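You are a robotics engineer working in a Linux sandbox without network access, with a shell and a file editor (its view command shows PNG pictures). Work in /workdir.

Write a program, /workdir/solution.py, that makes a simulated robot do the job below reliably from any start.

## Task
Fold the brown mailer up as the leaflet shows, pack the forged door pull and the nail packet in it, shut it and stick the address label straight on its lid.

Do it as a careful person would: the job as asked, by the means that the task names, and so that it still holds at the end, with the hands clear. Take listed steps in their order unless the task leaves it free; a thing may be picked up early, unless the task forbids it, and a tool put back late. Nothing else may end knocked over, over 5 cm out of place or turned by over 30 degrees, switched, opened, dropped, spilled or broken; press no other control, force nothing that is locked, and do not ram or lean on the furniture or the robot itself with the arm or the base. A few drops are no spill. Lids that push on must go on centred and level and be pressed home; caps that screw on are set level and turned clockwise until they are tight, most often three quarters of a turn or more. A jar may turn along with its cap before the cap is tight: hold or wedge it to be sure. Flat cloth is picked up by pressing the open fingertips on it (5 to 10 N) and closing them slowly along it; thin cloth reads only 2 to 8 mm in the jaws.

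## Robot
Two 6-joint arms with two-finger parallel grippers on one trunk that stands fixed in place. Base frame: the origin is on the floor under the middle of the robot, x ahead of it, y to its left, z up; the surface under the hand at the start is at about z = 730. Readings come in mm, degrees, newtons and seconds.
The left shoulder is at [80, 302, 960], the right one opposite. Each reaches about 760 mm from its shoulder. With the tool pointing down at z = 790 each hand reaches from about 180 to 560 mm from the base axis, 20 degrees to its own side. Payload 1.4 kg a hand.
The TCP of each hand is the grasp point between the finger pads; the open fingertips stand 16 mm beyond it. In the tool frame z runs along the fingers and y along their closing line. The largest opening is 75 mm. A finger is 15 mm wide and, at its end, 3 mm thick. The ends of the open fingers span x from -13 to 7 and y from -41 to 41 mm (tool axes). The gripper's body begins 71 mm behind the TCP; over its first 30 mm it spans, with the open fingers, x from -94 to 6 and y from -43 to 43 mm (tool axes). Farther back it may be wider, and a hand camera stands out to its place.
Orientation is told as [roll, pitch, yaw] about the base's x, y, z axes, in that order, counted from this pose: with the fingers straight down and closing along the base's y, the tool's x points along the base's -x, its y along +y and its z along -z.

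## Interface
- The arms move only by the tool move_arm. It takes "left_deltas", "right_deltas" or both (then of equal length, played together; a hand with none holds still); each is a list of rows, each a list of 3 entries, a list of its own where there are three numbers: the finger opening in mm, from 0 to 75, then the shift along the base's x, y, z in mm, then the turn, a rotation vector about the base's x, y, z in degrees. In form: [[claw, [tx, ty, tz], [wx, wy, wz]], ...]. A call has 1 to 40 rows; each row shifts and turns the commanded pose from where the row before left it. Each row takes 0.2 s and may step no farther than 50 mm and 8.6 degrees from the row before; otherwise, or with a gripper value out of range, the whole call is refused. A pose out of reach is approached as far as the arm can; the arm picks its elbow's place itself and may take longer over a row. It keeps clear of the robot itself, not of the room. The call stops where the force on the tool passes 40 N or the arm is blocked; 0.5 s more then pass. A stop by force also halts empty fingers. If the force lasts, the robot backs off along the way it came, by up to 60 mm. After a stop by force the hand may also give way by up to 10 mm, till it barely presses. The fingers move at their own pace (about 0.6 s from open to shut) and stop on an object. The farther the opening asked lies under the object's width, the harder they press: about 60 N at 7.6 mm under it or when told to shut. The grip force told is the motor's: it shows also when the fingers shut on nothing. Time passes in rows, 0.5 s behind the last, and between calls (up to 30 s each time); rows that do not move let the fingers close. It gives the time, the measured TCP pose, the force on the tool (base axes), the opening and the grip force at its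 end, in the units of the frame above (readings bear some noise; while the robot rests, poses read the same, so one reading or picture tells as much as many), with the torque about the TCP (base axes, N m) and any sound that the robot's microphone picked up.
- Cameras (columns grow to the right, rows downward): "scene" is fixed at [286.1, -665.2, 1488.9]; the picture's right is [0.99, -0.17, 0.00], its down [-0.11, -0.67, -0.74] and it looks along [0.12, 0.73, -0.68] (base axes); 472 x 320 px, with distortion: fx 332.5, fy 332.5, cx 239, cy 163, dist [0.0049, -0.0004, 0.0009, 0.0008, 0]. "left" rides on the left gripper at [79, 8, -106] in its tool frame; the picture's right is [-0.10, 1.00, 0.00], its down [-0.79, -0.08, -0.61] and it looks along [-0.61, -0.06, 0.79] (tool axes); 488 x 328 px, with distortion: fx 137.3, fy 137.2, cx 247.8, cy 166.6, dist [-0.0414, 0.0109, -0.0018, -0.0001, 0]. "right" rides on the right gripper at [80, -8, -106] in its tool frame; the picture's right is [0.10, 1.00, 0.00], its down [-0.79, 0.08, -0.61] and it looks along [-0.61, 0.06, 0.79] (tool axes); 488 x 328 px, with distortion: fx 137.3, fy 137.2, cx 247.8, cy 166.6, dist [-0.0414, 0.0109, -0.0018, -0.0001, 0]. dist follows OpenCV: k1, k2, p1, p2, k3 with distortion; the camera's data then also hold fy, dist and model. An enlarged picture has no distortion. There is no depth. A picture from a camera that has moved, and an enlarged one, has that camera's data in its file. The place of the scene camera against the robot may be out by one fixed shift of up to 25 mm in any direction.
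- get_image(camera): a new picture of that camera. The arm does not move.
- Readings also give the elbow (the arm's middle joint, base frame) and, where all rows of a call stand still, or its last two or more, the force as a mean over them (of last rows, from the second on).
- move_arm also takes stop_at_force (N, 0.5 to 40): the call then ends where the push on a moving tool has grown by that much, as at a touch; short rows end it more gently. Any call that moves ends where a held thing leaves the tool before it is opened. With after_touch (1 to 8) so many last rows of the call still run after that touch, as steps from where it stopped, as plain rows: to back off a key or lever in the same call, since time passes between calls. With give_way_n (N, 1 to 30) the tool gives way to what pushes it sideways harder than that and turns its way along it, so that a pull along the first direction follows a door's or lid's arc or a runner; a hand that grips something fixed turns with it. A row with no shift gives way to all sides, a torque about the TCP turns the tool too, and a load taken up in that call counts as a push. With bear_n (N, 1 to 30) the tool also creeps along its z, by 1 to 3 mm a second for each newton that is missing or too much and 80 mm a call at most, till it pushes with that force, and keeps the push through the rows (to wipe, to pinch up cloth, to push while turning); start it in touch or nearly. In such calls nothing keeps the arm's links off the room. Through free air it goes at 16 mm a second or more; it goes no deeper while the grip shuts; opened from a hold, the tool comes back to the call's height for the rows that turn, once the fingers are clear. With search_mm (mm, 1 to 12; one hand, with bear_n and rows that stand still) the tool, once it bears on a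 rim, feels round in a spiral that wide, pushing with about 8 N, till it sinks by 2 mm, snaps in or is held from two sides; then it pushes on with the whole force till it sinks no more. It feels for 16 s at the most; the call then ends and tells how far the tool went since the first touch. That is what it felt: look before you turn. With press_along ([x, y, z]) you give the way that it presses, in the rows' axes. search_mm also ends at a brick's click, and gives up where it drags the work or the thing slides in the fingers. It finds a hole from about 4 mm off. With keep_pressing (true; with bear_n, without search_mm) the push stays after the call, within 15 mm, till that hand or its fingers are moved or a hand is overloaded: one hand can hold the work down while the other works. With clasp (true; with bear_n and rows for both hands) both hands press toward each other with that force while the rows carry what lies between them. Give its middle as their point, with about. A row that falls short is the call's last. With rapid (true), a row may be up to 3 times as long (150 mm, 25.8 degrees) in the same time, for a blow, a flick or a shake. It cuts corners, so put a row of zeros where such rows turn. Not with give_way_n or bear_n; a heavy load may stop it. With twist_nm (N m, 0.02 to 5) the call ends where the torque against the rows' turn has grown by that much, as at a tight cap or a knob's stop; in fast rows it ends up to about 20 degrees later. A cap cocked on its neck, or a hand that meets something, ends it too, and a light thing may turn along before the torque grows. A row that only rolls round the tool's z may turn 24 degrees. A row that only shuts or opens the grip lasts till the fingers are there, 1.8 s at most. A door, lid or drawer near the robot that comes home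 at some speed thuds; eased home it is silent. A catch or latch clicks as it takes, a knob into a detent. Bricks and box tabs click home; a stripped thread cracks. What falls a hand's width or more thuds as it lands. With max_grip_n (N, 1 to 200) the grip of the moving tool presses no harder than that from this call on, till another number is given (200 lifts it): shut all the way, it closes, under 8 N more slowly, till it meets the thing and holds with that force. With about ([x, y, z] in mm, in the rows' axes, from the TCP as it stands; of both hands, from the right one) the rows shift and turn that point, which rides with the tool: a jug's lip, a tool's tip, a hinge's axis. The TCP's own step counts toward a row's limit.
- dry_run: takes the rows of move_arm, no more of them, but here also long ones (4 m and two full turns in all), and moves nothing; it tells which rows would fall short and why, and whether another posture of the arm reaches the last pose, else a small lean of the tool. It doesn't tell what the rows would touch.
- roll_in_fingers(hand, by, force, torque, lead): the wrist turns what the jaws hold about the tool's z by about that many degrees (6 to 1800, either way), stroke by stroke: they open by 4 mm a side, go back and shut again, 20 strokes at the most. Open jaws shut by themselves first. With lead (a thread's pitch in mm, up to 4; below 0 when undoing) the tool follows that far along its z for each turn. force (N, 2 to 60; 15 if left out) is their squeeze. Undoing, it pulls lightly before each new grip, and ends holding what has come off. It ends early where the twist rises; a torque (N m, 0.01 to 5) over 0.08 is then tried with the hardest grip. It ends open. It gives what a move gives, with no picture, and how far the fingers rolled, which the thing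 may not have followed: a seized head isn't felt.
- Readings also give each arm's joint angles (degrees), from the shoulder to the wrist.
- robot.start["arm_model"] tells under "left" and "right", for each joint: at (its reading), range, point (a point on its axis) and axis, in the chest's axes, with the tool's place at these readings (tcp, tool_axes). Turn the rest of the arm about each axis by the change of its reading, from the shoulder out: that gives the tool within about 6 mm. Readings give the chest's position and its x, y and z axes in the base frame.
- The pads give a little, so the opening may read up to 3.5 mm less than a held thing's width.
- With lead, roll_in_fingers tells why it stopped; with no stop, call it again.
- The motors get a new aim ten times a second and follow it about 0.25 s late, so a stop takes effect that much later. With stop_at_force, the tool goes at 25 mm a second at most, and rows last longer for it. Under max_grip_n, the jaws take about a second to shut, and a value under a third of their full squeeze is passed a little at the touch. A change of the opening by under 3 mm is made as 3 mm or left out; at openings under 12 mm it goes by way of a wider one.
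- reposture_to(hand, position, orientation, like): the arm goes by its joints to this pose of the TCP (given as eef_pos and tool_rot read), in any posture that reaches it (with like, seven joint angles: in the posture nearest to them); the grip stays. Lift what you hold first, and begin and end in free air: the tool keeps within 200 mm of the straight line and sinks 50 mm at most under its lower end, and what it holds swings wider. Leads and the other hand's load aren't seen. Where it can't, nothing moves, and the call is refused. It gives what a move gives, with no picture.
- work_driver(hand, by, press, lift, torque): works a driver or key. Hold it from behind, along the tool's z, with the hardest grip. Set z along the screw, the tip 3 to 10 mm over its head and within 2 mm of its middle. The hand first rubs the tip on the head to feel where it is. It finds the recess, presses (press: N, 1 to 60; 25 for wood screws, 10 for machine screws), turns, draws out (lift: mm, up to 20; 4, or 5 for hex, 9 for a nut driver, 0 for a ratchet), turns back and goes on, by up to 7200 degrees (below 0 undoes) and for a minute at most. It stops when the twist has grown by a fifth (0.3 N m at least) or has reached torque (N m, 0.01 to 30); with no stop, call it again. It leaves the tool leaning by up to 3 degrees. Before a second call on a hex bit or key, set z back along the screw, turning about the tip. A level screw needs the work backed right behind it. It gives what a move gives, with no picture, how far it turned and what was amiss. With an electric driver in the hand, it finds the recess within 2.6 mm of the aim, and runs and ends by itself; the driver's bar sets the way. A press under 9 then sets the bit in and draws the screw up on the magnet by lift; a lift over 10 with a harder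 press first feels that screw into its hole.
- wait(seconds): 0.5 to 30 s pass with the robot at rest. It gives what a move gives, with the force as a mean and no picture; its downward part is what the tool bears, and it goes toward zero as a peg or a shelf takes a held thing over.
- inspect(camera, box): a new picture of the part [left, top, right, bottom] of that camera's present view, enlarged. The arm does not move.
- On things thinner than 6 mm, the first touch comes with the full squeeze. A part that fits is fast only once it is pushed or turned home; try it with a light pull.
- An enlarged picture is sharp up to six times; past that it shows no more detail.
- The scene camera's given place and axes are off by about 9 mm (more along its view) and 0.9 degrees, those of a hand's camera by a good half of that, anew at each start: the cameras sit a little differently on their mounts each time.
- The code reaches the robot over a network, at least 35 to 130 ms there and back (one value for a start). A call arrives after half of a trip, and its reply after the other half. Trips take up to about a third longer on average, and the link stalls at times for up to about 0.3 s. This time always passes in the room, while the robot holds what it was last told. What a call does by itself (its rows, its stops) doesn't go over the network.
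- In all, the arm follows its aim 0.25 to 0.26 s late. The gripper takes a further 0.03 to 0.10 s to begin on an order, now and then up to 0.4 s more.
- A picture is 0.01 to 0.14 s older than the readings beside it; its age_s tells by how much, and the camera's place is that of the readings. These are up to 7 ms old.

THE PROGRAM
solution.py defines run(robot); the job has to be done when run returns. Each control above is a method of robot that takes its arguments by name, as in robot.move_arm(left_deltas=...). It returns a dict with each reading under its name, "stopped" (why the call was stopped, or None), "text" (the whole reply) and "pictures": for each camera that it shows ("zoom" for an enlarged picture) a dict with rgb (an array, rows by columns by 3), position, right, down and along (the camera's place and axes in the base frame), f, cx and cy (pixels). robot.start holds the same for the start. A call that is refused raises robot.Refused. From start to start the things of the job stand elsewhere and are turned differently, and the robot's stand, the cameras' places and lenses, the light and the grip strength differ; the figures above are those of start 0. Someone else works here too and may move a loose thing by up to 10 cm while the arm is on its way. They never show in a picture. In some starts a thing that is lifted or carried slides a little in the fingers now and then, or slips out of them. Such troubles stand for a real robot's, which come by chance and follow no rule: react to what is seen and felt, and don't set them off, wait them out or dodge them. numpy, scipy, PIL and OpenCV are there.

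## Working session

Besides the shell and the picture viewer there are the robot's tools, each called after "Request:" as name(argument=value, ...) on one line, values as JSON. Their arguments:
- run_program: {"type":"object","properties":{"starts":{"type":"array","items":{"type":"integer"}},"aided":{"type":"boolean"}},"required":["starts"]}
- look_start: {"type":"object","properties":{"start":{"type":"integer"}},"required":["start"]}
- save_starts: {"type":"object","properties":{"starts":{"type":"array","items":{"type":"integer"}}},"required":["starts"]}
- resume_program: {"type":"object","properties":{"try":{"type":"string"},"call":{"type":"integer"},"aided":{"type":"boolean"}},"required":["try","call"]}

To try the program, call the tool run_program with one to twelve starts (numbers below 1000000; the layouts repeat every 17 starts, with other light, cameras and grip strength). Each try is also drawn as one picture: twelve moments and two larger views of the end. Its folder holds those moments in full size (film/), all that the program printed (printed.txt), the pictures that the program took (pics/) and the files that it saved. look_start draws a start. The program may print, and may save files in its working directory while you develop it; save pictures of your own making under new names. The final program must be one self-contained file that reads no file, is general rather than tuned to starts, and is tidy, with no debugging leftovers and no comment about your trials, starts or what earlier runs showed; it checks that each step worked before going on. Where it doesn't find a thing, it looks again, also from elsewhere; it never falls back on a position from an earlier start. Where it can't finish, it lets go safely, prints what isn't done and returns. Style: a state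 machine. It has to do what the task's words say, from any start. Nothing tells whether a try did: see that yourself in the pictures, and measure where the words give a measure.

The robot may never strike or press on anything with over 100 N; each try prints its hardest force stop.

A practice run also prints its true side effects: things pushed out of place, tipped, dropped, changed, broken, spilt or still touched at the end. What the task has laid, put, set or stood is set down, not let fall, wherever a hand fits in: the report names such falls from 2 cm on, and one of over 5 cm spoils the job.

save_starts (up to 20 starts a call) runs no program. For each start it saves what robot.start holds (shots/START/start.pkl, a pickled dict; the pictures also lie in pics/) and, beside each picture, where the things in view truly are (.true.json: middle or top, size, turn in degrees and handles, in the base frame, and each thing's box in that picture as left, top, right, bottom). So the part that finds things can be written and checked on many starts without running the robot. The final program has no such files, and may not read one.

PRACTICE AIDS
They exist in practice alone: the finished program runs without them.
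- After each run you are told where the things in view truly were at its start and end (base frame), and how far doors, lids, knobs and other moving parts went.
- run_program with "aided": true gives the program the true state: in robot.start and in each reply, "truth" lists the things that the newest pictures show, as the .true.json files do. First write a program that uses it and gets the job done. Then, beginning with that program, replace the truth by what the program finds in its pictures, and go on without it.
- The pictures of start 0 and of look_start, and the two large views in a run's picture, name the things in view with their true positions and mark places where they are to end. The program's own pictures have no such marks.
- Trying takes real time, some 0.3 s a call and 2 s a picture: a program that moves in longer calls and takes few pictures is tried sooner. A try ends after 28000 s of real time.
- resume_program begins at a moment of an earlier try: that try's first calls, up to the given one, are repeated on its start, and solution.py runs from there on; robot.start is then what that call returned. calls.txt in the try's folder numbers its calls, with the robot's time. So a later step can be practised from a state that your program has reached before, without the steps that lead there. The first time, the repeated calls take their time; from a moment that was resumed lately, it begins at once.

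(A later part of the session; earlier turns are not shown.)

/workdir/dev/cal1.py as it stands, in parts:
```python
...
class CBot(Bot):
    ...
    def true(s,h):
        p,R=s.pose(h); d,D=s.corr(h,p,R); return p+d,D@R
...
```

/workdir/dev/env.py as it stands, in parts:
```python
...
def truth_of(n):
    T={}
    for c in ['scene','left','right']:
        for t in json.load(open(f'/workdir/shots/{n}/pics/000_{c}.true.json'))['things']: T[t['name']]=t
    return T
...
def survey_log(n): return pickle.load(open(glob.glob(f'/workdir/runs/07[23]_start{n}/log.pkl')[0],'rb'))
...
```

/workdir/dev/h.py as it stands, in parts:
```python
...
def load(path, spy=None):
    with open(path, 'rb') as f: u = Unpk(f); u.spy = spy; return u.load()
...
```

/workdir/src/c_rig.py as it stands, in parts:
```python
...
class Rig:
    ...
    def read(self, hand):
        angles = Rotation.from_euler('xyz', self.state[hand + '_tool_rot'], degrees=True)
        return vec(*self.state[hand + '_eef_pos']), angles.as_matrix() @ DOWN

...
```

```bash
cd /workdir && cat dev/x_job.py
```

```text
CAL={'left':([-.38,-1.21,.26,1.38,-.67,-.44],[0,.05,.21,.22,0,0],[9.5,.1,-.29,-4.7]),'right':([.16,-1.27,.43,-.29,.56,-2.98],[0,.04,.12,.36,.02,0],[2.6,1.8,.06,-4.2])}
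def arc(hinge, sense, r, a, lift=0.0):
    """Point (across, z) at radius r on a panel raised by a degrees, `lift` off its outer face."""
    return hinge + sense * (r * cos(a) + lift * sin(a)), 1.3 + r * sin(a) - lift * cos(a)
def fits(rig, paths):
    """least room to the limits, least gap between the arms, least x"""
    n = max(map(len, paths.values())); B = {}; room = []
    for h, path in paths.items():
        path = list(path) + [path[-1]] * (n - len(path))
        q, r, B[h] = rig.arms[h].solve(np.array([g.p - g.R @ g.tip for g in path]), np.array([g.R for g in path])); room.append(r.min())
    gap = (norm(B['left'][:, :, None] - B['right'][:, None]) - RADII[:, None] - RADII).min() if len(B) == 2 else 99
    return min(room), gap, min((b[..., 0] - RADII).min() for b in B.values())
class Job:
    FIRST = 'lay'
    def __init__(s, robot):
        s.rig = Rig(robot)
        s.cal()
        s.F, s.K, s.m = 'left', 'right', 1
    def cal(s):
        for h, (off, sag, b) in CAL.items():
            a = s.rig.arms[h]; a.offset, a.sag, a.shift, a.yaw = vec(*off), vec(*sag), vec(b[0], b[1], b[3]) + np.cross(np.radians(b[2]) * UP, [-15, -78, 0]), b[2]
    def step(s, state): s.cal(); return getattr(s, state)()
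    def box(s, mirror=1, tag='look', hand=None, cam='scene'):
        say(s, tag, hand, Place((0, 0), 0, mirror), cam); m = s.rig.robot.truth['brown mailer']; return Place(m['centre'], m['yaw'], mirror)
    def angle(s, name): return s.rig.robot.truth[name]['now']
    def drag(s, to, points):
        rig = s.rig; B = s.box(); dyaw = wrap(to.yaw - B.yaw)
        def at(h, t, z, push=np.zeros(3)):
            p = Place(B.xy + t * (to.xy - B.xy), B.yaw + t * dyaw).world([*points[h], z]); home = Place(p, azimuth(rig.arms[h].shoulder - p))
            return home.goal((0, 0, z), lean=(4, 0))._replace(push=push)
        print(fits(rig, {h: [at(h, t, 0) for t in (0, .5, 1)] for h in HANDS}))
        rig.move({h: [at(h, 0, 70), at(h, 0, 12)] for h in HANDS})
        n = int(max(norm(at(h, 1, 0).p - at(h, 0, 0).p) for h in HANDS) / 35) + 2
        rig.move({h: [at(h, 0, 2, -18 * UP)] for h in HANDS}, speed=4)
        say(s, 'pressed', HANDS)
        rig.move({h: [at(h, k / n, 2, -18 * UP + 10 * unit(at(h, k / n, 0).p - at(h, (k - 1) / n, 0).p)) for k in range(1, n + 2)] for h in HANDS}, speed=10)
        say(s, 'end', HANDS)
        rig.move({h: [at(h, 1 + 1 / n, 8), at(h, 1 + 1 / n, 70)] for h in HANDS})
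    def lay(s):
        s.drag(Place((385, 50), -180), {'left': (-110, -80), 'right': (110, 80)})
        return 'front_lift'
    def front_lift(s):
        rig, F, K = s.rig, s.F, s.K; P = s.box(s.m)
        hold = lambda z, push=(0, 0, 0): P.goal((0, 5, z), lean=(0, -25), push=push)
        lift = lambda y, z, push=(0, 0, 0): P.goal((0, y, z), lean=(0, 10), claw=36, finger=(0, 1), push=push)
        rig.move({F: [hold(70), hold(9)], K: [lift(264, 70), lift(262, 9)]})
        rig.go(F, hold(3), hold(2, (0, 0, -20)), speed=5)
        d = rig.press({K: lift(260, 3)}, 6)[K] - 3; s.z0 = z0 = rig.tip(K)[2] - TABLE + .7; print('z0', z0, d, rig.force(K))
        rig.go(K, lift(253, -d, (0, -12, 0)), speed=4); say(s, 'push', HANDS, P)
        def chain(u):
            a = np.cumsum([u, .73 * u, .2 * u]); L = vec(51, 104.5, 43.8)
            return lift(54 + L @ cos(a), 1.3 + L @ sin(a), (0, -11 * cos(a[2]), -11 * sin(a[2])))
        for U in ((3, 6, 9), (12, 16, 20), (24, 28), (32, 35)):
            rig.go(K, *[chain(u) for u in U], speed=8); say(s, f'u{U[-1]}', HANDS, P)
        rig.go(K, lift(190, 200), lift(240, 200), speed=20); say(s, 'rel', HANDS, P)
        return 'front_under'
    def front_under(s):
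        rig, F, K = s.rig, s.F, s.K; P = s.box(s.m)
        tilt = lambda z, push=(0, 0, 0): P.goal((0, 170, z), lean=(0, 10), push=push)
        under = lambda y, z, lean=50: P.goal((24, y, z), lean=(0, -lean))
        rig.move({F: [P.goal((0, 0, 40), lean=(0, -25)), under(-130, 90), under(-130, 30)], K: [tilt(130), tilt(100), tilt(90)]})
        rig.go(K, tilt(3), tilt(3, (0, 0, -8)), speed=12); say(s, 'tilt', HANDS, P)
        rig.go(F, under(-115, 7), under(-78, 7), speed=10); say(s, 'under', HANDS, P)
        hold = lambda z, push=(0, 0, 0): P.goal((24, 15, z), lean=(0, 40), push=push)
        rig.go(K, tilt(50), hold(60), speed=20); say(s, 'free', HANDS, P)
        rig.go(K, hold(3), hold(2, (0, 0, -25)), speed=8); say(s, 'hold', HANDS, P)
        return 'front_fold'
    def front_fold(s):
        rig, F, K = s.rig, s.F, s.K; X = 24; P = s.box(s.m, 'rel')
        if s.angle('front wall') < 10: raise Trouble('not up')
        lift = lambda y, z, lean=45: P.goal((X, y, z), lean=(0, -lean))
        rig.follow({F: [lift(*arc(-54, -1, 36, a, 4)) for a in (45, 60, 75)]}, again=0); say(s, '75', HANDS, P)
        s.crease(F, P, -1, X)
        rig.go(F, lift(*arc(-54, -1, 42, 140, 4), 25), lift(*arc(-54, -1, 42, 115, 4), 35), lift(-70, 50), lift(-80, 85), speed=10); say(s, 'rel')
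        rig.go(K, P.goal((X, 20, 20), lean=(0, 40)), P.goal((X, 120, 170), lean=(0, 40)))
        return 'back_wall'
    def crease(s, hand, P, e, X):
        rig = s.rig
        at = lambda a, lean, r=43: P.goal((X, *arc(54 * e, e, r, a, 3)), lean=(0, e * lean))
        rig.follow({hand: [at(90, 45, 40), at(105, 42, 41), at(120, 35), at(132, 28), at(140, 24)]}, limit=22); say(s, '140', HANDS, P)
        P = s.box(s.m); rig.follow({hand: [at(140, 24)]}, limit=22)
        bias = rig.goal[hand].p - at(140, 24).p
        for a in (148, 156, 162, 164, 164):
            g = at(a, 22); rig.go(hand, g._replace(p=g.p + bias), speed=4); rig.wait(1.5)
            bias = bias + .7 * (g.p - rig.tip(hand)); bias *= min(1, 25 / norm(bias))
            if a in (156, 162): say(s, f'{a}', hand, P)
        rig.wait(8); say(s, 'held', hand, P)
    def again(s):
        rig, F, K = s.rig, s.F, s.K; P = s.box(s.m, 'free'); X = 24
        hold = lambda z, push=(0, 0, 0): P.goal((X, 25, z), lean=(0, 40), push=push)
        rig.go(K, hold(60), hold(9), speed=20); rig.go(K, hold(3), hold(2, (0, 0, -20)), speed=8)
        lift = lambda y, z, lean=45: P.goal((X, y, z), lean=(0, -lean))
        rig.go(F, lift(-90, 70), lift(-80, 42))
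        s.crease(F, P, -1, X)
        rig.go(F, lift(*arc(-54, -1, 42, 140, 4), 25), lift(*arc(-54, -1, 42, 115, 4), 35), lift(-70, 50), lift(-80, 85), speed=10); say(s, 'rel')
        rig.go(K, P.goal((X, 20, 20), lean=(0, 40)), P.goal((X, 120, 170), lean=(0, 40)))
        s.twice = True
        return 'back_wall'
    def take_front(s, hand, P, x, lean, cam):
        g = lambda z, claw: P.goal((x + (z - 12) * np.tan(np.radians(lean)), -55.5 - z * 0.1, z), lean=(lean, -6), cam=cam, claw=claw)
        s.rig.go(hand, g(80, 44), g(60, 44)); s.rig.go(hand, g(12, 44), speed=12); print('grip', s.rig.grip(hand, 0))
    def back_wall(s):
        if not hasattr(s, 'twice'): return 'again'
        rig, F, K = s.rig, s.F, s.K; P = s.box(s.m, 'free')
        hold = lambda z, push=(0, 0, 0): P.goal((0, 5, z), lean=(0, -20), push=push)
        jaw = lambda y, z, lean: P.goal((0, y, z), lean=(0, lean), claw=50, finger=(0, 1))
        rig.move({F: [hold(90), hold(9)], K: [jaw(268, 150, 35), jaw(266, 30, 35)]})
        rig.go(F, hold(3), hold(2, (0, 0, -28)), speed=5)
        rig.go(K, jaw(262, 7, 38), jaw(238, 6, 45), speed=10); say(s, 'under', HANDS, P)
        rig.goal[K] = rig.goal[K]._replace(tip=vec(1, 0, 16)); print(rig.grip(K, 0)); say(s, 'grip', HANDS, P)
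        t = P.local(rig.tip(K)); ell = np.hypot(t[1] - 208, t[2] - 16); print('ell', ell)
        def chain(a, pull):
            e = max(45, a + 5)
            return P.goal((0, 54 + 153 * cos(a) + ell * cos(e), 1.3 + 153 * sin(a) + ell * sin(e)), lean=(0, 90 - e), push=(0, pull * cos(a), pull * sin(a)))
        for A in ((12, 20, 30), (40, 50, 60), (70, 80, 90)):
            rig.go(K, *[chain(a, 12) for a in A], speed=12); say(s, f'a{A[-1]}', HANDS, P)
        rig.wait(3)
        rig.go(K, chain(70, 0)); rig.grip(K, 50)
        rig.go(K, P.goal((0, 125, 215), lean=(0, 20), claw=50), P.goal((0, 230, 200), lean=(0, 35))); say(s, 'rel', HANDS, P)
        return 'back_fold'
    def back_fold(s):
        rig, F, K = s.rig, s.F, s.K; P = s.box(s.m, 'free')
        low = lambda y, z, lean, push=0: P.goal((0, y, z), lean=(0, lean), push=(0, 0, -push))
        rig.go(K, low(215, 80, 50), low(160, 25, 55), low(100, 14, 55), speed=20); say(s, '100', HANDS, P)
        pusher = lambda r, a, lean=55: P.goal((0, *arc(54, 1, r, a, 4)), lean=(0, lean))
        rig.follow({K: [pusher(36, a) for a in (40, 55, 70, 85)]}, again=0)
        rig.follow({K: [pusher(40, a, l) for a, l in ((100, 50), (112, 48), (124, 45), (134, 42))]}, again=1, limit=22); rig.wait(4); say(s, '134', HANDS, P)
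        rig.go(K, pusher(40, 110, 48), pusher(40, 85, 50), pusher(40, 58, 52), speed=12)
        rig.go(F, low(2, 15, -22), low(-22, 75, -28), low(-75, 75, -30), speed=20); P = s.box(s.m, 'left')
        rig.go(F, low(-75, 30, -32), low(-60, 9, -32), speed=20); rig.go(F, low(-58, 0, -32), low(-58, -1, -32, 20), speed=5); say(s, 'stop', HANDS, P)
        s.crease(K, P, 1, 0)
        rig.go(K, pusher(42, 145, 25), pusher(40, 125, 40), pusher(38, 105, 50), low(80, 35, 50), speed=10); say(s, 'rel', K, P)
        rig.move({K: [low(130, 30, 55), low(230, 40, 50), low(280, 200, 30)], F: [low(-64, 10, -32), low(-90, 50, -30), low(-100, 120, -20)]}, speed=20); say(s, 'done', F, P)
        return 'turn_box'
    def wall_grip(s, P, x, lean, cam, z=14, claw=0, up=0):
        return P.goal((x + (z - 14) * np.tan(np.radians(lean)), -54.5, z + up), lean=(lean, -2), cam=cam, claw=claw)
    def carry(s, hand, to, x, lean, cam):
        rig = s.rig; B = s.box(); dyaw = wrap(to.yaw - B.yaw)
        rig.go(hand, s.wall_grip(B, x, lean, cam, 90, 44), s.wall_grip(B, x, lean, cam, 62, 44)); rig.go(hand, s.wall_grip(B, x, lean, cam, 14, 44), speed=12); print('grip', rig.grip(hand, 0))
        rig.go(hand, *[s.wall_grip(Place(B.xy + t * (to.xy - B.xy), B.yaw + t * dyaw), x, lean, cam, up=3 * (t < 1)) for t in (0, .25, .5, .75, .99, 1)], speed=15, spin=5)
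        rig.grip(hand, 40); rig.go(hand, s.wall_grip(to, x, lean, cam, 90, 40)); say(s, 'carried')
    def park(s, hand):
        return Place((300, 300 * SIDE[hand]), 180).goal((0, 0, 220), claw=s.rig.claw[hand])
    def turn_box(s):
        s.carry('left', Place((385, 40), -125), 0, 10, 0)
        s.rig.go('left', s.park('left')); s.rig.go('right', s.park('right'), Place((230, -80), 180).goal((0, 0, 240)))
        s.carry('right', Place((385, 40), -90), 0, 10, 0)
        s.W, s.H, s.m = 'left', 'right', -1
        return 'ears'
    def clamp(s, P, tip=0, z=14, claw=0, up=0, lean=-25, push=0):
        """H on the front wall, which leans out by `tip`"""
        return P.goal((-40 + (z - 14) * np.tan(np.radians(lean)), -54 - z * np.tan(np.radians(tip)), z + up), lean=(lean, -tip), cam=180, claw=claw, push=(0, 0, -push))
    def ears(s):
        rig, W, H = s.rig, s.W, s.H; P = s.box(s.m); t = 90 - s.angle('front wall')
        rig.go(H, s.clamp(P, t, 100, 44), s.clamp(P, t, 62, 44)); rig.go(H, s.clamp(P, t, 14, 44), speed=12); print('grip', rig.grip(H, 0))
        rig.go(H, s.clamp(P, -1), s.clamp(P, -1, push=12), speed=5, spin=3); say(s, 'clamped', H, P)
        rig.go(W, P.goal((200, -90, 200), lean=(25, -10), cam=-120))
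        for e, wall in ((-1, 'front'), (1, 'back')):
            P = s.box(s.m); th = s.angle(wall + ' wall'); a0 = s.angle(f"{'left' if s.m < 0 else 'right'} {wall} ear") - 22
            pose = dict(lean=(40, -22), cam=-120) if e < 0 else dict(lean=(32, -20), cam=-150)
            def push(a, off=4, r=38, up=0):
                h = 14 if e < 0 else np.interp(a, (10, 90, 145), (20, 15, 8))
                return P.goal(folded(wall + ' ear+', (85 + r, e * (54 + h), -off), {wall: th, wall + ' ear+': a}) + up * UP, **pose)
            if e < 0: rig.go(W, push(a0, up=90), push(a0))
            else: rig.go(W, P.goal((175, 60, 90), **pose), push(a0 + 15, r=75, up=8), push(a0, r=55), push(a0))
            rig.follow({W: [push(a) for a in np.arange(a0 + 25, 50, 22)]}, again=0, every=3); say(s, '45', HANDS, P)
            rig.follow({W: [push(a) for a in (65, 85)]}, again=0); say(s, '85', HANDS, P)
            rig.follow({W: [push(a) for a in (100, 115, 130, 145)]}, every=2); say(s, '145', HANDS, P)
            rig.wait(9)
            rig.go(W, push(120), push(100), push(75), push(55), P.goal((140, e * 25, 25), **pose), speed=12); say(s, 'rel', HANDS, P)
            rig.go(W, P.goal((165, e * 25, 110), **pose))
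        s.P = P
        return 'side'
    def side(s):
        rig, W, H, P = s.rig, s.W, s.H, s.P
        fin = lambda x, z, lean, claw=0, toward=-12: P.goal((x, -15, z), lean=(lean, toward), cam=-90, claw=claw, finger=(-1, 0))
        rig.go(W, fin(220, 120, 45), fin(220, 50, 45))
        rig.go(H, s.clamp(P, 4, lean=-33, up=22), speed=10); say(s, 'tilt', HANDS, P)
        rig.go(W, fin(205, 12, 50), fin(172, 10, 55), speed=10); say(s, 'under', HANDS, P)
        rig.go(H, s.clamp(P, -1), s.clamp(P, -1, push=15), speed=6, spin=3); say(s, 'hold', HANDS, P)
        return 'side_fold'
    def side_fold(s):
        rig, W, H = s.rig, s.W, s.H; P = s.box(s.m)
        fin = lambda x, z, lean, claw=0, toward=-24, y=-14: P.goal((x, y, z), lean=(lean, toward), cam=-90, claw=claw, finger=(-1, 0))
        rig.follow({W: [fin(*arc(88.2, 1, 84, a, 4), 50, y=-15) for a in (20, 35, 50, 65, 78, 90)]}, again=0); say(s, '90', HANDS, P)
        over = lambda b, r=30: (86 - r * sin(b) + 4 * cos(b), 54 + r * cos(b) + 2 * sin(b))
        rig.go(W, fin(*over(0), 45, 54), speed=4)
        rig.follow({W: [fin(*over(b), lean, 54) for b, lean in ((20, 42), (40, 38), (60, 34), (80, 30))]}, again=0); say(s, 'b80', HANDS, P)
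        rig.follow({W: [fin(*over(b), lean, 54) for b, lean in ((95, 24), (110, 18))]}, again=0); say(s, 'b110', HANDS, P)
        rig.go(W, fin(56, 34, 8, 54), speed=4); say(s, 'plunge', HANDS, P)
        rig.go(W, fin(60, 18, 0, 50), speed=4); say(s, 'plunge', HANDS, P)
        return 'seat'
    def seat(s):
        rig, W, H = s.rig, s.W, s.H; P = s.box(s.m)
        at = lambda z, claw, push=0, x=85: P.goal((x, -10, z), lean=(0, -22), cam=-90, claw=claw, push=(0, 0, -push))
        rig.go(W, at(11, 32), speed=3); say(s, 'near', W, P)
        rig.go(W, at(10, 22), at(13, 0), speed=2); say(s, 'shut', W, P)
        rig.go(W, at(15, 0), speed=2); rig.wait(8); say(s, 'shut', W, P)
        rig.go(W, at(14, 0), speed=1, max_grip_n=8); rig.wait(1); say(s, 'light', W, P); print(rig.state[W + '_grip_force'])
        for z, f in ((11, 10), (8, 15), (6, 18)):
            rig.go(W, at(z, 0, f), speed=1); say(s, 'light', W, P)
        rig.go(W, at(7, 0), speed=1, max_grip_n=3); rig.wait(1); say(s, '3N', W, P); print(rig.state[W + '_grip_force'])
        rig.grip(W, 40); rig.go(W, at(70, 40), speed=10, max_grip_n=200); say(s, 'up', W, P)
        top = lambda z, push=0: P.goal((80, -3, z), lean=(22, 0), cam=0, claw=40, push=(0, 0, -push))
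        rig.go(W, top(75)); rig.go(W, top(61), speed=5)
        for z, f in ((56, 6), (55, 14), (55, 22)):
            rig.go(W, top(z, f), speed=2); say(s, 'press', W, P)
        rig.go(W, top(80), speed=10)
        return 'second'
    def second(s):
        rig, W, H = s.rig, s.W, s.H; P = s.box(s.m)
        rig.go(H, s.clamp(P, -1), speed=5); rig.grip(H, 40); rig.go(H, s.clamp(P, 0, 100, 40)); say(s, 'free')
        rig.go(H, P.goal((-200, -90, 200), lean=(-25, -10), cam=-90))
        if s.m == 1: return 'pack'
        s.W, s.H, s.m = 'right', 'left', 1
        return 'ears'
    def thing(s, name, cam='scene'):
        s.rig.robot.get_image(camera=cam); t = s.rig.robot.truth[name]; return Place(t['centre'], t['yaw']), t
    def pack(s):
        rig, L = s.rig, 'left'; rig.go('right', Place((330, -200), 180).goal((0, 0, 200)))
        for name, y, z, claw, side in (('forged door pull', 25, 13, 40, -9), ('nail packet', -16, 4, 58, 0)):
            I, t = s.thing(name); B = s.box(); best = None
            for flip in (0, 180):
                for cam in (0, 180):
                    for lean in (-30, -20, -10, 0, 10, 20, 30):
                        kw = dict(lean=(lean, side), cam=cam); J = Place(I.xy, I.yaw + flip)
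                        r = min(fits(rig, {L: [J.goal((0, 0, z), **kw), J.goal((0, 0, 90), **kw), B.goal((0, y, z), **kw), B.goal((0, y, 90), **kw)]})[0], 15) - abs(lean) * .1
                        if best is None or r > best[0]: best = r, J, kw
            r, J, kw = best; print(name, r, J.yaw, kw)
            rig.go(L, rig.goal[L]._replace(p=vec(*rig.goal[L].p[:2], TABLE + 150)), J.goal((0, 0, 110), claw=75, **kw)); rig.robot.get_image(camera=L)
            rig.go(L, J.goal((0, 0, 50), claw=claw, **kw)); rig.robot.get_image(camera=L); f0 = rig.force(L)
            rig.go(L, J.goal((0, 0, z), claw=claw, **kw), speed=10); print('grip', rig.grip(L, 0))
            rig.go(L, J.goal((0, 0, z + 70), **kw), speed=15); rig.wait(1); print('force', f0, rig.force(L), rig.width(L)); rig.robot.get_image(camera=L)
            rig.go(L, B.goal((-200, -15, z + 70), **kw), B.goal((-60, y - 15, z + 70), **kw), B.goal((0, y, z + 62), **kw), speed=20); say(s, 'over', L, B)
            rig.go(L, B.goal((0, y, z + 12), **kw), speed=10); rig.go(L, B.goal((0, y, z + 1), **kw), speed=3); say(s, 'down', L, B); print(rig.robot.truth[name])
            rig.grip(L, rig.width(L) + 14); rig.go(L, B.goal((0, y, 90), claw=rig.claw[L], **kw), B.goal((-60, -20, 110), claw=rig.claw[L], **kw), B.goal((-200, -40, 130), claw=rig.claw[L], **kw)); say(s, 'out'); print(rig.robot.truth[name])
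        return 'wings'
    def lid_angle(s): return s.angle('back wall') + s.angle('lid') - 90
    def on_lid(s, P, g, phi, wing=0, tuck=0):
        """g is given for an upright lid"""
        if wing: g = swing(g, P, (77.3, 54, 0), (0, 0, -1), wing)
        if tuck: g = swing(g, P, (0, 54, 156.8), (1, 0, 0), tuck)
        return swing(g, P, (0, 54, 52.3), (1, 0, 0), phi)
    def take(s):
        rig, H = s.rig, s.H; P = s.box(s.m)
        rig.go(H, s.clamp(P, 0, 110, 34), s.clamp(P, 0, 62, 34)); rig.go(H, s.clamp(P, 0, 28, 34), speed=12); print('grip', rig.grip(H, 0))
        rig.go(H, s.clamp(P, 0, 28, push=10), speed=5)
    def wings(s):
        s.W, s.H, s.m = 'left', 'right', -1
        return 'wing_roll'
    def wing_roll(s):
        rig, W = s.rig, s.W; s.take(); P = s.box(s.m); ph = s.lid_angle(); a0 = s.angle(('left' if s.m < 0 else 'right') + ' lid wing')
        g = lambda a, claw, out=0, phi=ph: s.on_lid(P, P.goal((99 + out, 54, 112), lean=(38, 0), cam=0, claw=claw), phi, a)
        rig.go(W, g(a0, 44, 90), g(a0, 44, 45)); rig.go(W, g(a0, 44), speed=12); print('grip', rig.grip(W, 0)); say(s, 'grip', HANDS, P)
        rig.go(W, *[g(a, 0, phi=-4) for a in (20, 40, 60)], speed=10); say(s, '60', HANDS, P)
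        rig.go(W, *[g(a, 0, phi=-4) for a in (80, 100, 118)], speed=10); say(s, '118', HANDS, P); rig.wait(5)
        rig.go(W, *[g(a, 0, phi=-4) for a in (100, 80, 68)], speed=10); rig.grip(W, 24); rig.go(W, g(68, 24, 36, -4), speed=15); say(s, 'rel', HANDS, P)
        return 'wing_pinch'
    def wing_pinch(s):
        rig, W = s.rig, s.W; P = s.box(s.m); ph = s.lid_angle()
        g = lambda x, claw, back=9: s.on_lid(P, P.goal((x, 54 + back - claw / 2, 114), lean=(40, 0), cam=0, claw=claw), ph)
        rig.go(W, g(135, 36)); rig.go(W, g(100, 36), g(72, 36), speed=8); say(s, '72', HANDS, P)
        rig.go(W, g(66, 28, 2), g(56, 28, 2), speed=5); say(s, '56', HANDS, P)
        rig.go(W, g(46, 26, 2), speed=5); say(s, '46', HANDS, P)
        rig.go(W, g(44, 12, 2), speed=2); say(s, 'pinch', HANDS, P); rig.wait(4)
        rig.go(W, g(44, 28, 4), g(70, 34, 7), g(135, 40), speed=8); say(s, 'rel', HANDS, P)
        if s.m == 1: return 'tuck_roll'
        rig.go(W, g(190, 40), P.goal((200, -90, 200), lean=(25, -10), cam=-90))
        s.let_go(); rig.go(s.H, P.goal((-200, -90, 200), lean=(-25, -10), cam=-90))
        s.W, s.H, s.m = 'right', 'left', 1
        return 'wing_roll'
    def let_go(s):
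        rig, H = s.rig, s.H; P = s.box(s.m)
        rig.go(H, s.clamp(P, 0, 28), speed=5); rig.grip(H, 30); rig.go(H, s.clamp(P, 0, 100, 30))
    def tuck_roll(s):
        rig, W = s.rig, s.W; P = s.box(s.m); ph = s.lid_angle(); t0 = s.angle('tuck flap')
        g = lambda t, phi, claw, out=0: s.on_lid(P, P.goal((30 + out * sin(40), 54, 156.8 + 18 + out * cos(40)), lean=(40, 0), cam=0, claw=claw), phi, 0, t)
        rig.go(W, s.on_lid(P, P.goal((130, 54, 175), lean=(40, 0), cam=0, claw=44), ph), s.on_lid(P, P.goal((90, 54, 175), lean=(40, 0), cam=0, claw=44), ph)); rig.go(W, g(t0, ph, 44), speed=12); print('grip', rig.grip(W, 0)); say(s, 'grip', HANDS, P)
        rig.go(W, *[g(t, p, 0) for t, p in ((30, -8), (60, -12))], speed=10); say(s, '60', HANDS, P)
        rig.go(W, *[g(t, p, 0) for t, p in ((80, -14), (95, -15))], speed=10); say(s, '95', HANDS, P); rig.wait(6)
        rig.go(W, *[g(t, p, 0) for t, p in ((75, -12), (55, -10))], speed=10); rig.grip(W, 24); rig.go(W, g(55, -10, 24, 60), speed=15); say(s, 'rel', HANDS, P)
        s.let_go(); rig.go(s.H, P.goal((-200, -30, 150), lean=(-25, -10), cam=-90)); say(s, 'free')
        return 'shut'
    def shut(s):
        rig, H = s.rig, s.H; s.take(); Q = Place((372, 45), -90, s.m)
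        rig.go(H, s.clamp(s.box(s.m), 0, 28, up=2), s.clamp(Q, 0, 28, up=2), s.clamp(Q, 0, 28), speed=10); rig.grip(H, 30); rig.go(H, s.clamp(Q, 0, 100, 30), Q.goal((-200, -30, 150), lean=(-25, -10), cam=-90))
        if type(rig.robot.r).__name__ == 'Mock': rig.robot.r.setbox(Q)
        return 'shut2'
    def shut2(s):
        rig, W, H = s.rig, s.W, s.H; P = s.box(s.m); ph = s.lid_angle(); t0 = s.angle('tuck flap'); X = 0
        def face(phi, t, off=0, r=24, lean=35, claw=38):
            A = {'back': 90, 'lid': phi, 'tuck': t}; near = folded('tuck', (X, 209.5 + r, -1.3 - off), A)
            far = folded('lid', [(X, y, -5) for y in range(150, 210)], A); far = far[np.argmin(abs(norm(far - near) - claw))]
            tilt = max(10, np.degrees(np.arcsin((far - near)[2] / claw))) if phi > 56 else 10
            return P.goal(near, lean=(lean, -tilt), cam=0, claw=claw, finger=(0, -1))
        rig.go(W, face(ph, t0, 25, lean=25)); rig.go(W, face(ph, t0, 4, lean=25), speed=8)
        rig.follow({W: [face(p, t, 4) for p, t in ((5, 57), (18, 59), (30, 61), (40, 64))]}, again=0, speed=10); say(s, '40', W, P)
        rig.follow({W: [face(p, t, 3) for p, t in ((48, 68), (52, 74))]}, again=0); say(s, '54', W, P)
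        P = s.box(s.m)
        stop = lambda y, z, push=0: P.goal((10, y, z), lean=(-35, 10), cam=180, push=(0, 0, -push))
        rig.go(H, P.goal((-160, 80, 110), lean=(-35, 0), cam=180), stop(85, 40), stop(70, 9)); rig.go(H, stop(66, 0), stop(66, -1, 20), speed=5); say(s, 'stop', HANDS, P)
        rig.follow({W: [face(p, t) for p, t in ((55, 84), (57, 94), (58, 102))]}, again=1, speed=5); P = s.box(s.m, 'butt', HANDS)
        rig.follow({W: [face(p, t) for p, t in ((59, 106), (60, 114))]}, again=2, speed=5, limit=30); P = s.box(s.m, 'in', HANDS)
        bias = rig.goal[W].p - face(60, 114).p
        for p, t in ((65, 114), (70, 112), (74, 110)):
            g = face(p, t); rig.go(W, g._replace(p=g.p + bias), speed=3); say(s, f'{p}', HANDS, P)
        top = lambda phi, push=0, y=172, claw=50: P.goal(folded('lid', (X, y, -5), {'back': 90, 'lid': phi}), lean=(30, -18), cam=0, claw=claw, finger=(0, 1), push=(0, 0, -push))
        rig.go(W, top(76, 3), speed=3); say(s, 'rel', HANDS, P)
        for phi, f in ((82, 5), (90, 6), (90, 14)):
            rig.go(W, top(phi, f), speed=3); say(s, 'home', W, P)
        rig.go(H, stop(75, 10), stop(85, 60), P.goal((-160, 60, 130), lean=(-35, 0), cam=180), speed=20)
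        rig.wait(8); rig.go(W, top(70), P.goal((0, -30, 110), lean=(25, -5), claw=50), P.goal((160, -40, 130), lean=(25, -5), claw=50)); say(s, 'free'); rig.wait(20); say(s, 'later')
        return 'label'
def swing(g, P, point, axis, a):
    R = turn(P.axes @ vec(*axis) * a * P.mirror); o = P.world(point); return g._replace(p=o + R @ (g.p - o), R=R @ g.R, push=R @ g.push)
def pinch(L, at, d, tilt, flip, claw, out=0):
    R = L.axes @ Rz(d) @ Rx(-90 - tilt) @ Rz(180 * flip)
    return Goal(L.world(at) - out * R[:, 2], R, claw, vec(1, 0, 16), np.zeros(3))
def peek(s, tag, c, half=90, hand='right'):
    rig = s.rig; p = rig.robot.scene; X = vec(*c) - p['position']; z = X @ p['along']; w = p['f'] * half / z; H, W = p['rgb'].shape[:2]; h = w * H / W
    u = np.clip(p['cx'] + p['f'] * (X @ p['right']) / z, w, W - w); v = np.clip(p['cy'] + p['f'] * (X @ p['down']) / z, h, H - h); rig.robot.tag = tag
    rig.robot.inspect(camera='scene', box=[int(u - w), int(v - h), int(u + w), int(v + h)]); rig.robot.inspect(camera=hand, box=[146, 70, 346, 204])
    t = rig.robot.truth['address label']; print('#', rig.robot.n, tag, t['centre'], t['yaw'], t['tilt'], t['size'], t['foot_top_z'], 'tip', rig.tip(hand), 'F', rig.force(hand), rig.width(hand))
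def label(s):
    rig, R = s.rig, 'right'; t = rig.robot.truth['address label']; L = Place(t['centre'], t['yaw']); s.d, s.tilt, s.x = d, tilt, x = 55, 28, 32
    B = s.box()
    for f in (0, 1): print(f, fits(rig, {R: [pinch(L, (x, -12, 75), d, tilt, f, 0), pinch(B, (x, -12, 56), d, tilt, f, 0)]}), pinch(L, (0, 0, 0), d, tilt, f, 0).R[:, 0] @ L.axes)
    s.f = f = int(pinch(L, (0, 0, 0), d, tilt, 1, 0).R[:, 0] @ L.axes[:, 1] < 0)
    g = lambda y, claw, z=75: pinch(L, (x, y, z), d, tilt, f, claw)
    rig.go(R, g(-70, 24, 110), g(-45, 24, 73)); peek(s, 'near', t['centre'])
    rig.go(R, g(-12, 24, 73), speed=8); peek(s, 'in', t['centre'])
    rig.grip(R, 0); peek(s, 'grip', t['centre'])
    rig.go(R, g(-22, 0, 78), speed=3); peek(s, 'pull', t['centre'])
    rig.go(R, g(-55, 0, 90), speed=5); peek(s, 'off', t['centre'])
    return 'lay_label'
Job.label = label
def lay_label(s):
    rig, R, L = s.rig, 'right', 'left'; B = s.box(); gam = 25; off = np.zeros(2); dyaw = 0
    def g(h, claw=0, out=0, back=0):
        Q = Place(B.world((0, -2, 0))[:2] + off, B.yaw + dyaw); M = Q.axes @ Ry(-gam) @ Rx(-6) @ Rz(s.d) @ Rx(-90) @ Rz(180 * s.f)
        return Goal(Q.world((s.x + back, -11, 53 + h)) - out * M[:, 2], M, claw, vec(1, 0, 16), np.zeros(3))
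    print(fits(rig, {R: [g(50), g(4)]}))
    rig.go(R, g(75, back=60), g(48)); peek(s, 'over', B.world((0, 0, 53)), 120)
    for _ in range(2):
        t = rig.robot.truth['address label']; dyaw += wrap(B.yaw - t['yaw']); off += B.world((2, -2, 0))[:2] - t['centre'][:2]; rig.go(R, g(46), speed=5); peek(s, 'aim', B.world((0, 0, 53)), 120)
    for h, back in ((30, 0), (18, 3), (6, 5)):
        rig.go(R, g(h, back=back), speed=3); peek(s, f'h{h}', B.world((0, 0, 53)), 120)
    dab = lambda x, z, push=0, claw=24: B.goal((x, -2, z), lean=(-30, 0), cam=180, claw=claw, push=(0, 0, -push))
    rig.go(L, dab(-60, 100), dab(-25, 70)); rig.go(L, dab(-25, 56), dab(-25, 55, 8), speed=4); peek(s, 'dab', B.world((0, 0, 53)), 120)
    rig.go(L, dab(-25, 64), dab(0, 64), dab(0, 56), dab(0, 55, 8), speed=5); peek(s, 'dab', B.world((0, 0, 53)), 120)
    rig.go(R, g(10, 10, back=5), speed=2); peek(s, 'open', B.world((0, 0, 53)), 120)
    rig.go(R, g(10, 10, 15, back=5), speed=3); peek(s, 'out15', B.world((0, 0, 53)), 120)
    rig.go(R, g(10, 10, 45, back=5), speed=4); peek(s, 'out45', B.world((0, 0, 53)), 120)
    rig.go(R, g(40, 10, 110, back=5))
    for x in (14, 26, 38, -12, -38):
        rig.go(L, rig.goal[L]._replace(p=rig.goal[L].p + 14 * UP, push=np.zeros(3)), dab(x, 68), speed=8); rig.go(L, dab(x, 56), dab(x, 55, 8), speed=4)
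    rig.go(L, dab(-38, 70), dab(-160, 130)); peek(s, 'done', B.world((0, 0, 53)), 120); say(s, 'end')
Job.lay_label = lay_label
```

```bash
cd /workdir && grep -n "def press" -A22 old/c_rig.py; cat dev/clear.py; ls runs | tail -22; ls runs/071_start9 | head -30; python3 - <<'E'
import json
for t in json.load(open('/workdir/shots/0/pics/000_scene.true.json'))['things']:
    if 'mailer ' not in t['name']: print({k:v for k,v in t.items() if k!='box'})
E
```

```text
76:    def press(self, goals, force):
77-        """Lowers each hand from its goal till it bears with this force; gives how far each aim was lowered."""
78-        depth = {h: 0.0 for h in goals}
79-        for _ in range(10):
80-            self.move({h: [g._replace(p=g.p - depth[h] * UP)] for h, g in goals.items()}, speed=3)
81-            light = [h for h in goals if self.force(h)[2] < force]
82-            if not light:
83-                return depth
84-            for h in light:
85-                depth[h] += np.clip((force + 4 - self.force(h)[2]) / 4, 1.5, 2.5)
86-        raise Trouble('no surface under the fingers')
87-
88-    def grip(self, hand, claw):
89-        self.goal[hand] = self.goal[hand]._replace(claw=claw)
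90-        self.claw[hand] = claw
91-        self.state = self.robot.move_arm(**{hand + '_deltas': [[float(claw), [0, 0, 0], [0, 0, 0]]] * 2})
92-        return self.width(hand)
93-
94-    def wait(self, seconds):
95-        self.state = self.robot.wait(seconds=seconds)
"""offline clearance: gripper point cloud against the hinged panels"""
import pickle, numpy as np
for f in ('a_math','b_arm','c_rig','d_mailer'): exec(open(f'/workdir/old/{f}.py').read())
from scipy.spatial import cKDTree
np.set_printoptions(precision=0, suppress=True, linewidth=200)
ST=pickle.load(open('/workdir/shots/9/start.pkl','rb')); ARMS={h:Arm(ST,h) for h in HANDS}
def fill(poly,step=2.5):
    poly=np.array(poly,np.float32); lo,hi=poly.min(0),poly.max(0)
    G=[(x,y) for x in np.arange(lo[0],hi[0],step) for y in np.arange(lo[1],hi[1],step) if cv2.pointPolygonTest(poly,(float(x),float(y)),False)>0]
    for a,b in zip(poly,np.roll(poly,-1,0)): G+=list(np.linspace(a,b,int(norm(b-a)/step)+2))
    return np.array(G,float)
FLAT={n:np.c_[fill(p),np.zeros(len(fill(p)))] for n,p in PANELS.items()}
PLATE=fill([(7,16),(-5,16),(-20,-2),(-40,-25),(-55,-39),(-75,-50),(-93,-54),(-93,-74),(7,-74)],6)
def boxpts(a,b,step=8):
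    G=np.array(np.meshgrid(*[np.linspace(l,h,int((h-l)/step)+2) for l,h in zip(a,b)])).reshape(3,-1).T
    return G[((G==a)|(G==b)).any(1)]
BODY=np.vstack([boxpts((-94,-43,-95),(6,43,-75)),boxpts((70,-15,-137),(100,15,-107)),boxpts((0,-5,-130),(70,5,-120)),[(-43+30*cos(a),30*sin(a),z) for a in range(0,360,15) for z in range(-160,-94,8)]])
def cloud(g):
    t=np.interp(-PLATE[:,1],[-16,0,10,22,38,55],[2,5,7,11,17,25])
    F=np.vstack([np.c_[PLATE[:,0],s*(g.claw/2+k*t),PLATE[:,1]] for s in(1,-1) for k in(0,1)])
    L=np.vstack([F,BODY]); return (L-g.tip)@g.R.T+g.p, L
class Scene:
    def __init__(s,angles): s.T={n:cKDTree(folded(n,p,angles)) for n,p in FLAT.items()}
    def gaps(s,g,P,free=(),tipfree=12):
        """gap to each panel; for panels in free, points within tipfree of the tip level are ignored"""
        W,L=cloud(g); X=P.local(W); out={}
        for n,T in s.T.items():
            m=L[:,2]<16-tipfree if n in free else np.ones(len(L),bool)
            out[n]=T.query(X[m],distance_upper_bound=40)[0].min()-1.3
        return out,X
def kin(h,g):
    q,room,B=ARMS[h].solve(g.p-g.R@g.tip,g.R); low=B[:,2]<980
    return room,(B[low,0]-RADII[low]).min()-170,B
def armgap(a,b): return (norm(a[:,None]-b)-RADII[:,None]-RADII).min()
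066_start9
067_start9
068_start9
069_start9
070_start9
071_start9
072_start0
072_start1
072_start2
072_start3
073_start10
073_start11
073_start12
073_start13
073_start14
073_start15
073_start16
073_start4
073_start5
073_start6
073_start7
073_start8
calls.txt
ck_0.pkl
ck_141.pkl
ck_159.pkl
ck_196.pkl
ck_203.pkl
ck_218.pkl
ck_231.pkl
ck_245.pkl
ck_251.pkl
ck_288.pkl
ck_29.pkl
ck_295.pkl
ck_310.pkl
ck_342.pkl
ck_348.pkl
ck_387.pkl
ck_39.pkl
ck_406.pkl
ck_425.pkl
ck_444.pkl
ck_457.pkl
ck_477.pkl
ck_486.pkl
ck_51.pkl
ck_526.pkl
ck_542.pkl
ck_592.pkl
ck_7.pkl
ck_81.pkl
{'name': 'brown mailer', 'centre': [461.0, 122.0, 731.0], 'size': [176.0, 108.0, 3.0], 'yaw': -144.0, 'tilt': 0, 'foot_top_z': [730.0, 733.0]}
{'name': 'forged door pull', 'centre': [532.0, 425.0, 744.0], 'size': [134.0, 29.0, 30.0], 'yaw': -133.0, 'tilt': 0, 'foot_top_z': [729.0, 759.0]}
{'name': 'nail packet', 'centre': [419.0, 307.0, 739.0], 'size': [75.0, 36.0, 18.0], 'yaw': 31.0, 'tilt': 0, 'foot_top_z': [730.0, 748.0]}
{'name': 'address label', 'centre': [386.0, -305.0, 805.0], 'size': [89.0, 45.0, 0.0], 'yaw': -126.0, 'tilt': 0, 'foot_top_z': [805.0, 806.0]}
```

View /workdir/start0/pics/000_scene.png

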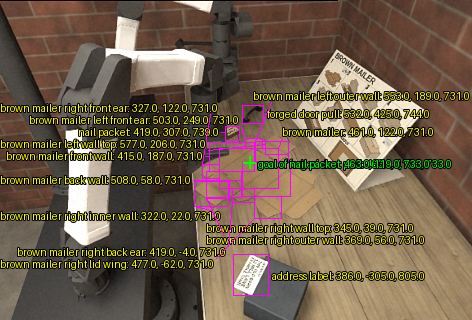

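```bash
cd /workdir && cat > /tmp/q.py <<'E'
exec(open('/workdir/dev/env.py').read())
for n in range(17):
    T=truth_of(n)
    try: T.update(survey_log(n)[-1]['all'])
    except Exception: pass
    print(n,*[f"{k.split()[-1]}({t['centre'][0]:.0f},{t['centre'][1]:.0f},{t['yaw']:.0f})" for k,t in sorted(T.items()) if k in('brown mailer','forged door pull','nail packet','address label')])
print([ (k,t['centre'],t['size']) for k,t in T.items() if not any(w in k for w in('wall','ear','wing','lid','flap','top'))])
E
python3 /tmp/q.py
```

```text
0 label(386,-305,-126) mailer(461,122,-144) pull(532,425,-133) packet(419,307,31)
1 label(395,-313,-60) mailer(318,23,-88) pull(439,331,76) packet(279,331,-167)
2 label(425,-362,-61) mailer(252,-10,-93) pull(330,336,-174) packet(375,252,37)
3 label(319,-396,-69) mailer(288,43,-64) pull(370,337,-66) packet(246,305,-113)
4 label(462,-334,-55) mailer(369,25,23) pull(491,333,137) packet(337,338,-90)
5 label(506,-196,-92) mailer(426,94,-66) pull(587,400,-101) packet(478,374,28)
6 label(514,-289,-121) mailer(431,-50,-57) pull(513,173,11) packet(330,217,-38)
7 label(334,-326,-96) mailer(405,13,25) pull(584,340,-150) packet(480,441,16)
8 label(451,-119,-123) mailer(382,119,-60) pull(339,445,-83) packet(511,391,145)
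9 label(586,-218,-87) mailer(415,78,-111) pull(519,365,118) packet(407,354,157)
10 label(534,-330,-53) mailer(349,-67,-31) pull(459,312,134) packet(305,314,-96)
11 label(494,-269,-87) mailer(388,97,155) pull(546,308,96) packet(429,301,3)
12 label(302,-328,-72) mailer(306,-54,27) pull(383,319,81) packet(246,270,-62)
13 label(559,-179,-87) mailer(439,127,141) pull(475,286,-7) packet(590,365,-127)
14 label(395,-119,-87) mailer(369,156,27) pull(553,464,-70) packet(312,448,-19)
15 label(373,-343,-118) mailer(375,75,-153) pull(609,189,-71) packet(448,273,-142)
16 label(367,-215,-92) mailer(261,25,-63) pull(476,294,-105) packet(251,351,-64)Traceback (most recent call last):
  File "/tmp/q.py", line 7, in <module>
    print([ (k,t['centre'],t['size']) for k,t in T.items() if not any(w in k for w in('wall','ear','wing','lid','flap','top'))])
               ~^^^^^^^^^^
KeyError: 'centre'
```

```bash
cd /workdir && cat dev/y1.py; ls /tmp/*.py | head -20; ls -t v | head
```

```text
def label(s):
    rig, R = s.rig, 'right'; t = rig.robot.truth['address label']; print(t); L = Place(t['centre'], t['yaw'])
    for at, lean, cam in (((0, -90, 190), (0, -25), -90), ((20, -70, 110), (0, -45), 90 - 180), ((110, -30, 100), (30, -20), -60)):
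        g = L.goal(at, lean=lean, cam=cam, claw=75); print(fits(rig, {R: [g]})); rig.go(R, g); rig.robot.get_image(camera=R)
    p = rig.robot.scene; X = vec(*t['centre']) - p['position']; z = X @ p['along']; u = p['cx'] + p['f'] * (X @ p['right']) / z; v = p['cy'] + p['f'] * (X @ p['down']) / z
    rig.go(R, s.park(R)); rig.robot.inspect(camera='scene', box=[int(u - 60), int(v - 40), int(u + 60), int(v + 40)])
Job.label = label
/tmp/c_rig_old.py
/tmp/e.py
/tmp/p.py
/tmp/q.py
/tmp/s1.py
/tmp/s2.py
/tmp/s3.py
/tmp/t.py
m.png
cal16.pkl
cal14.pkl
cal15.pkl
cal13.pkl
cal12.pkl
cal10.pkl
cal11.pkl
cal8.pkl
cal5.pkl
```

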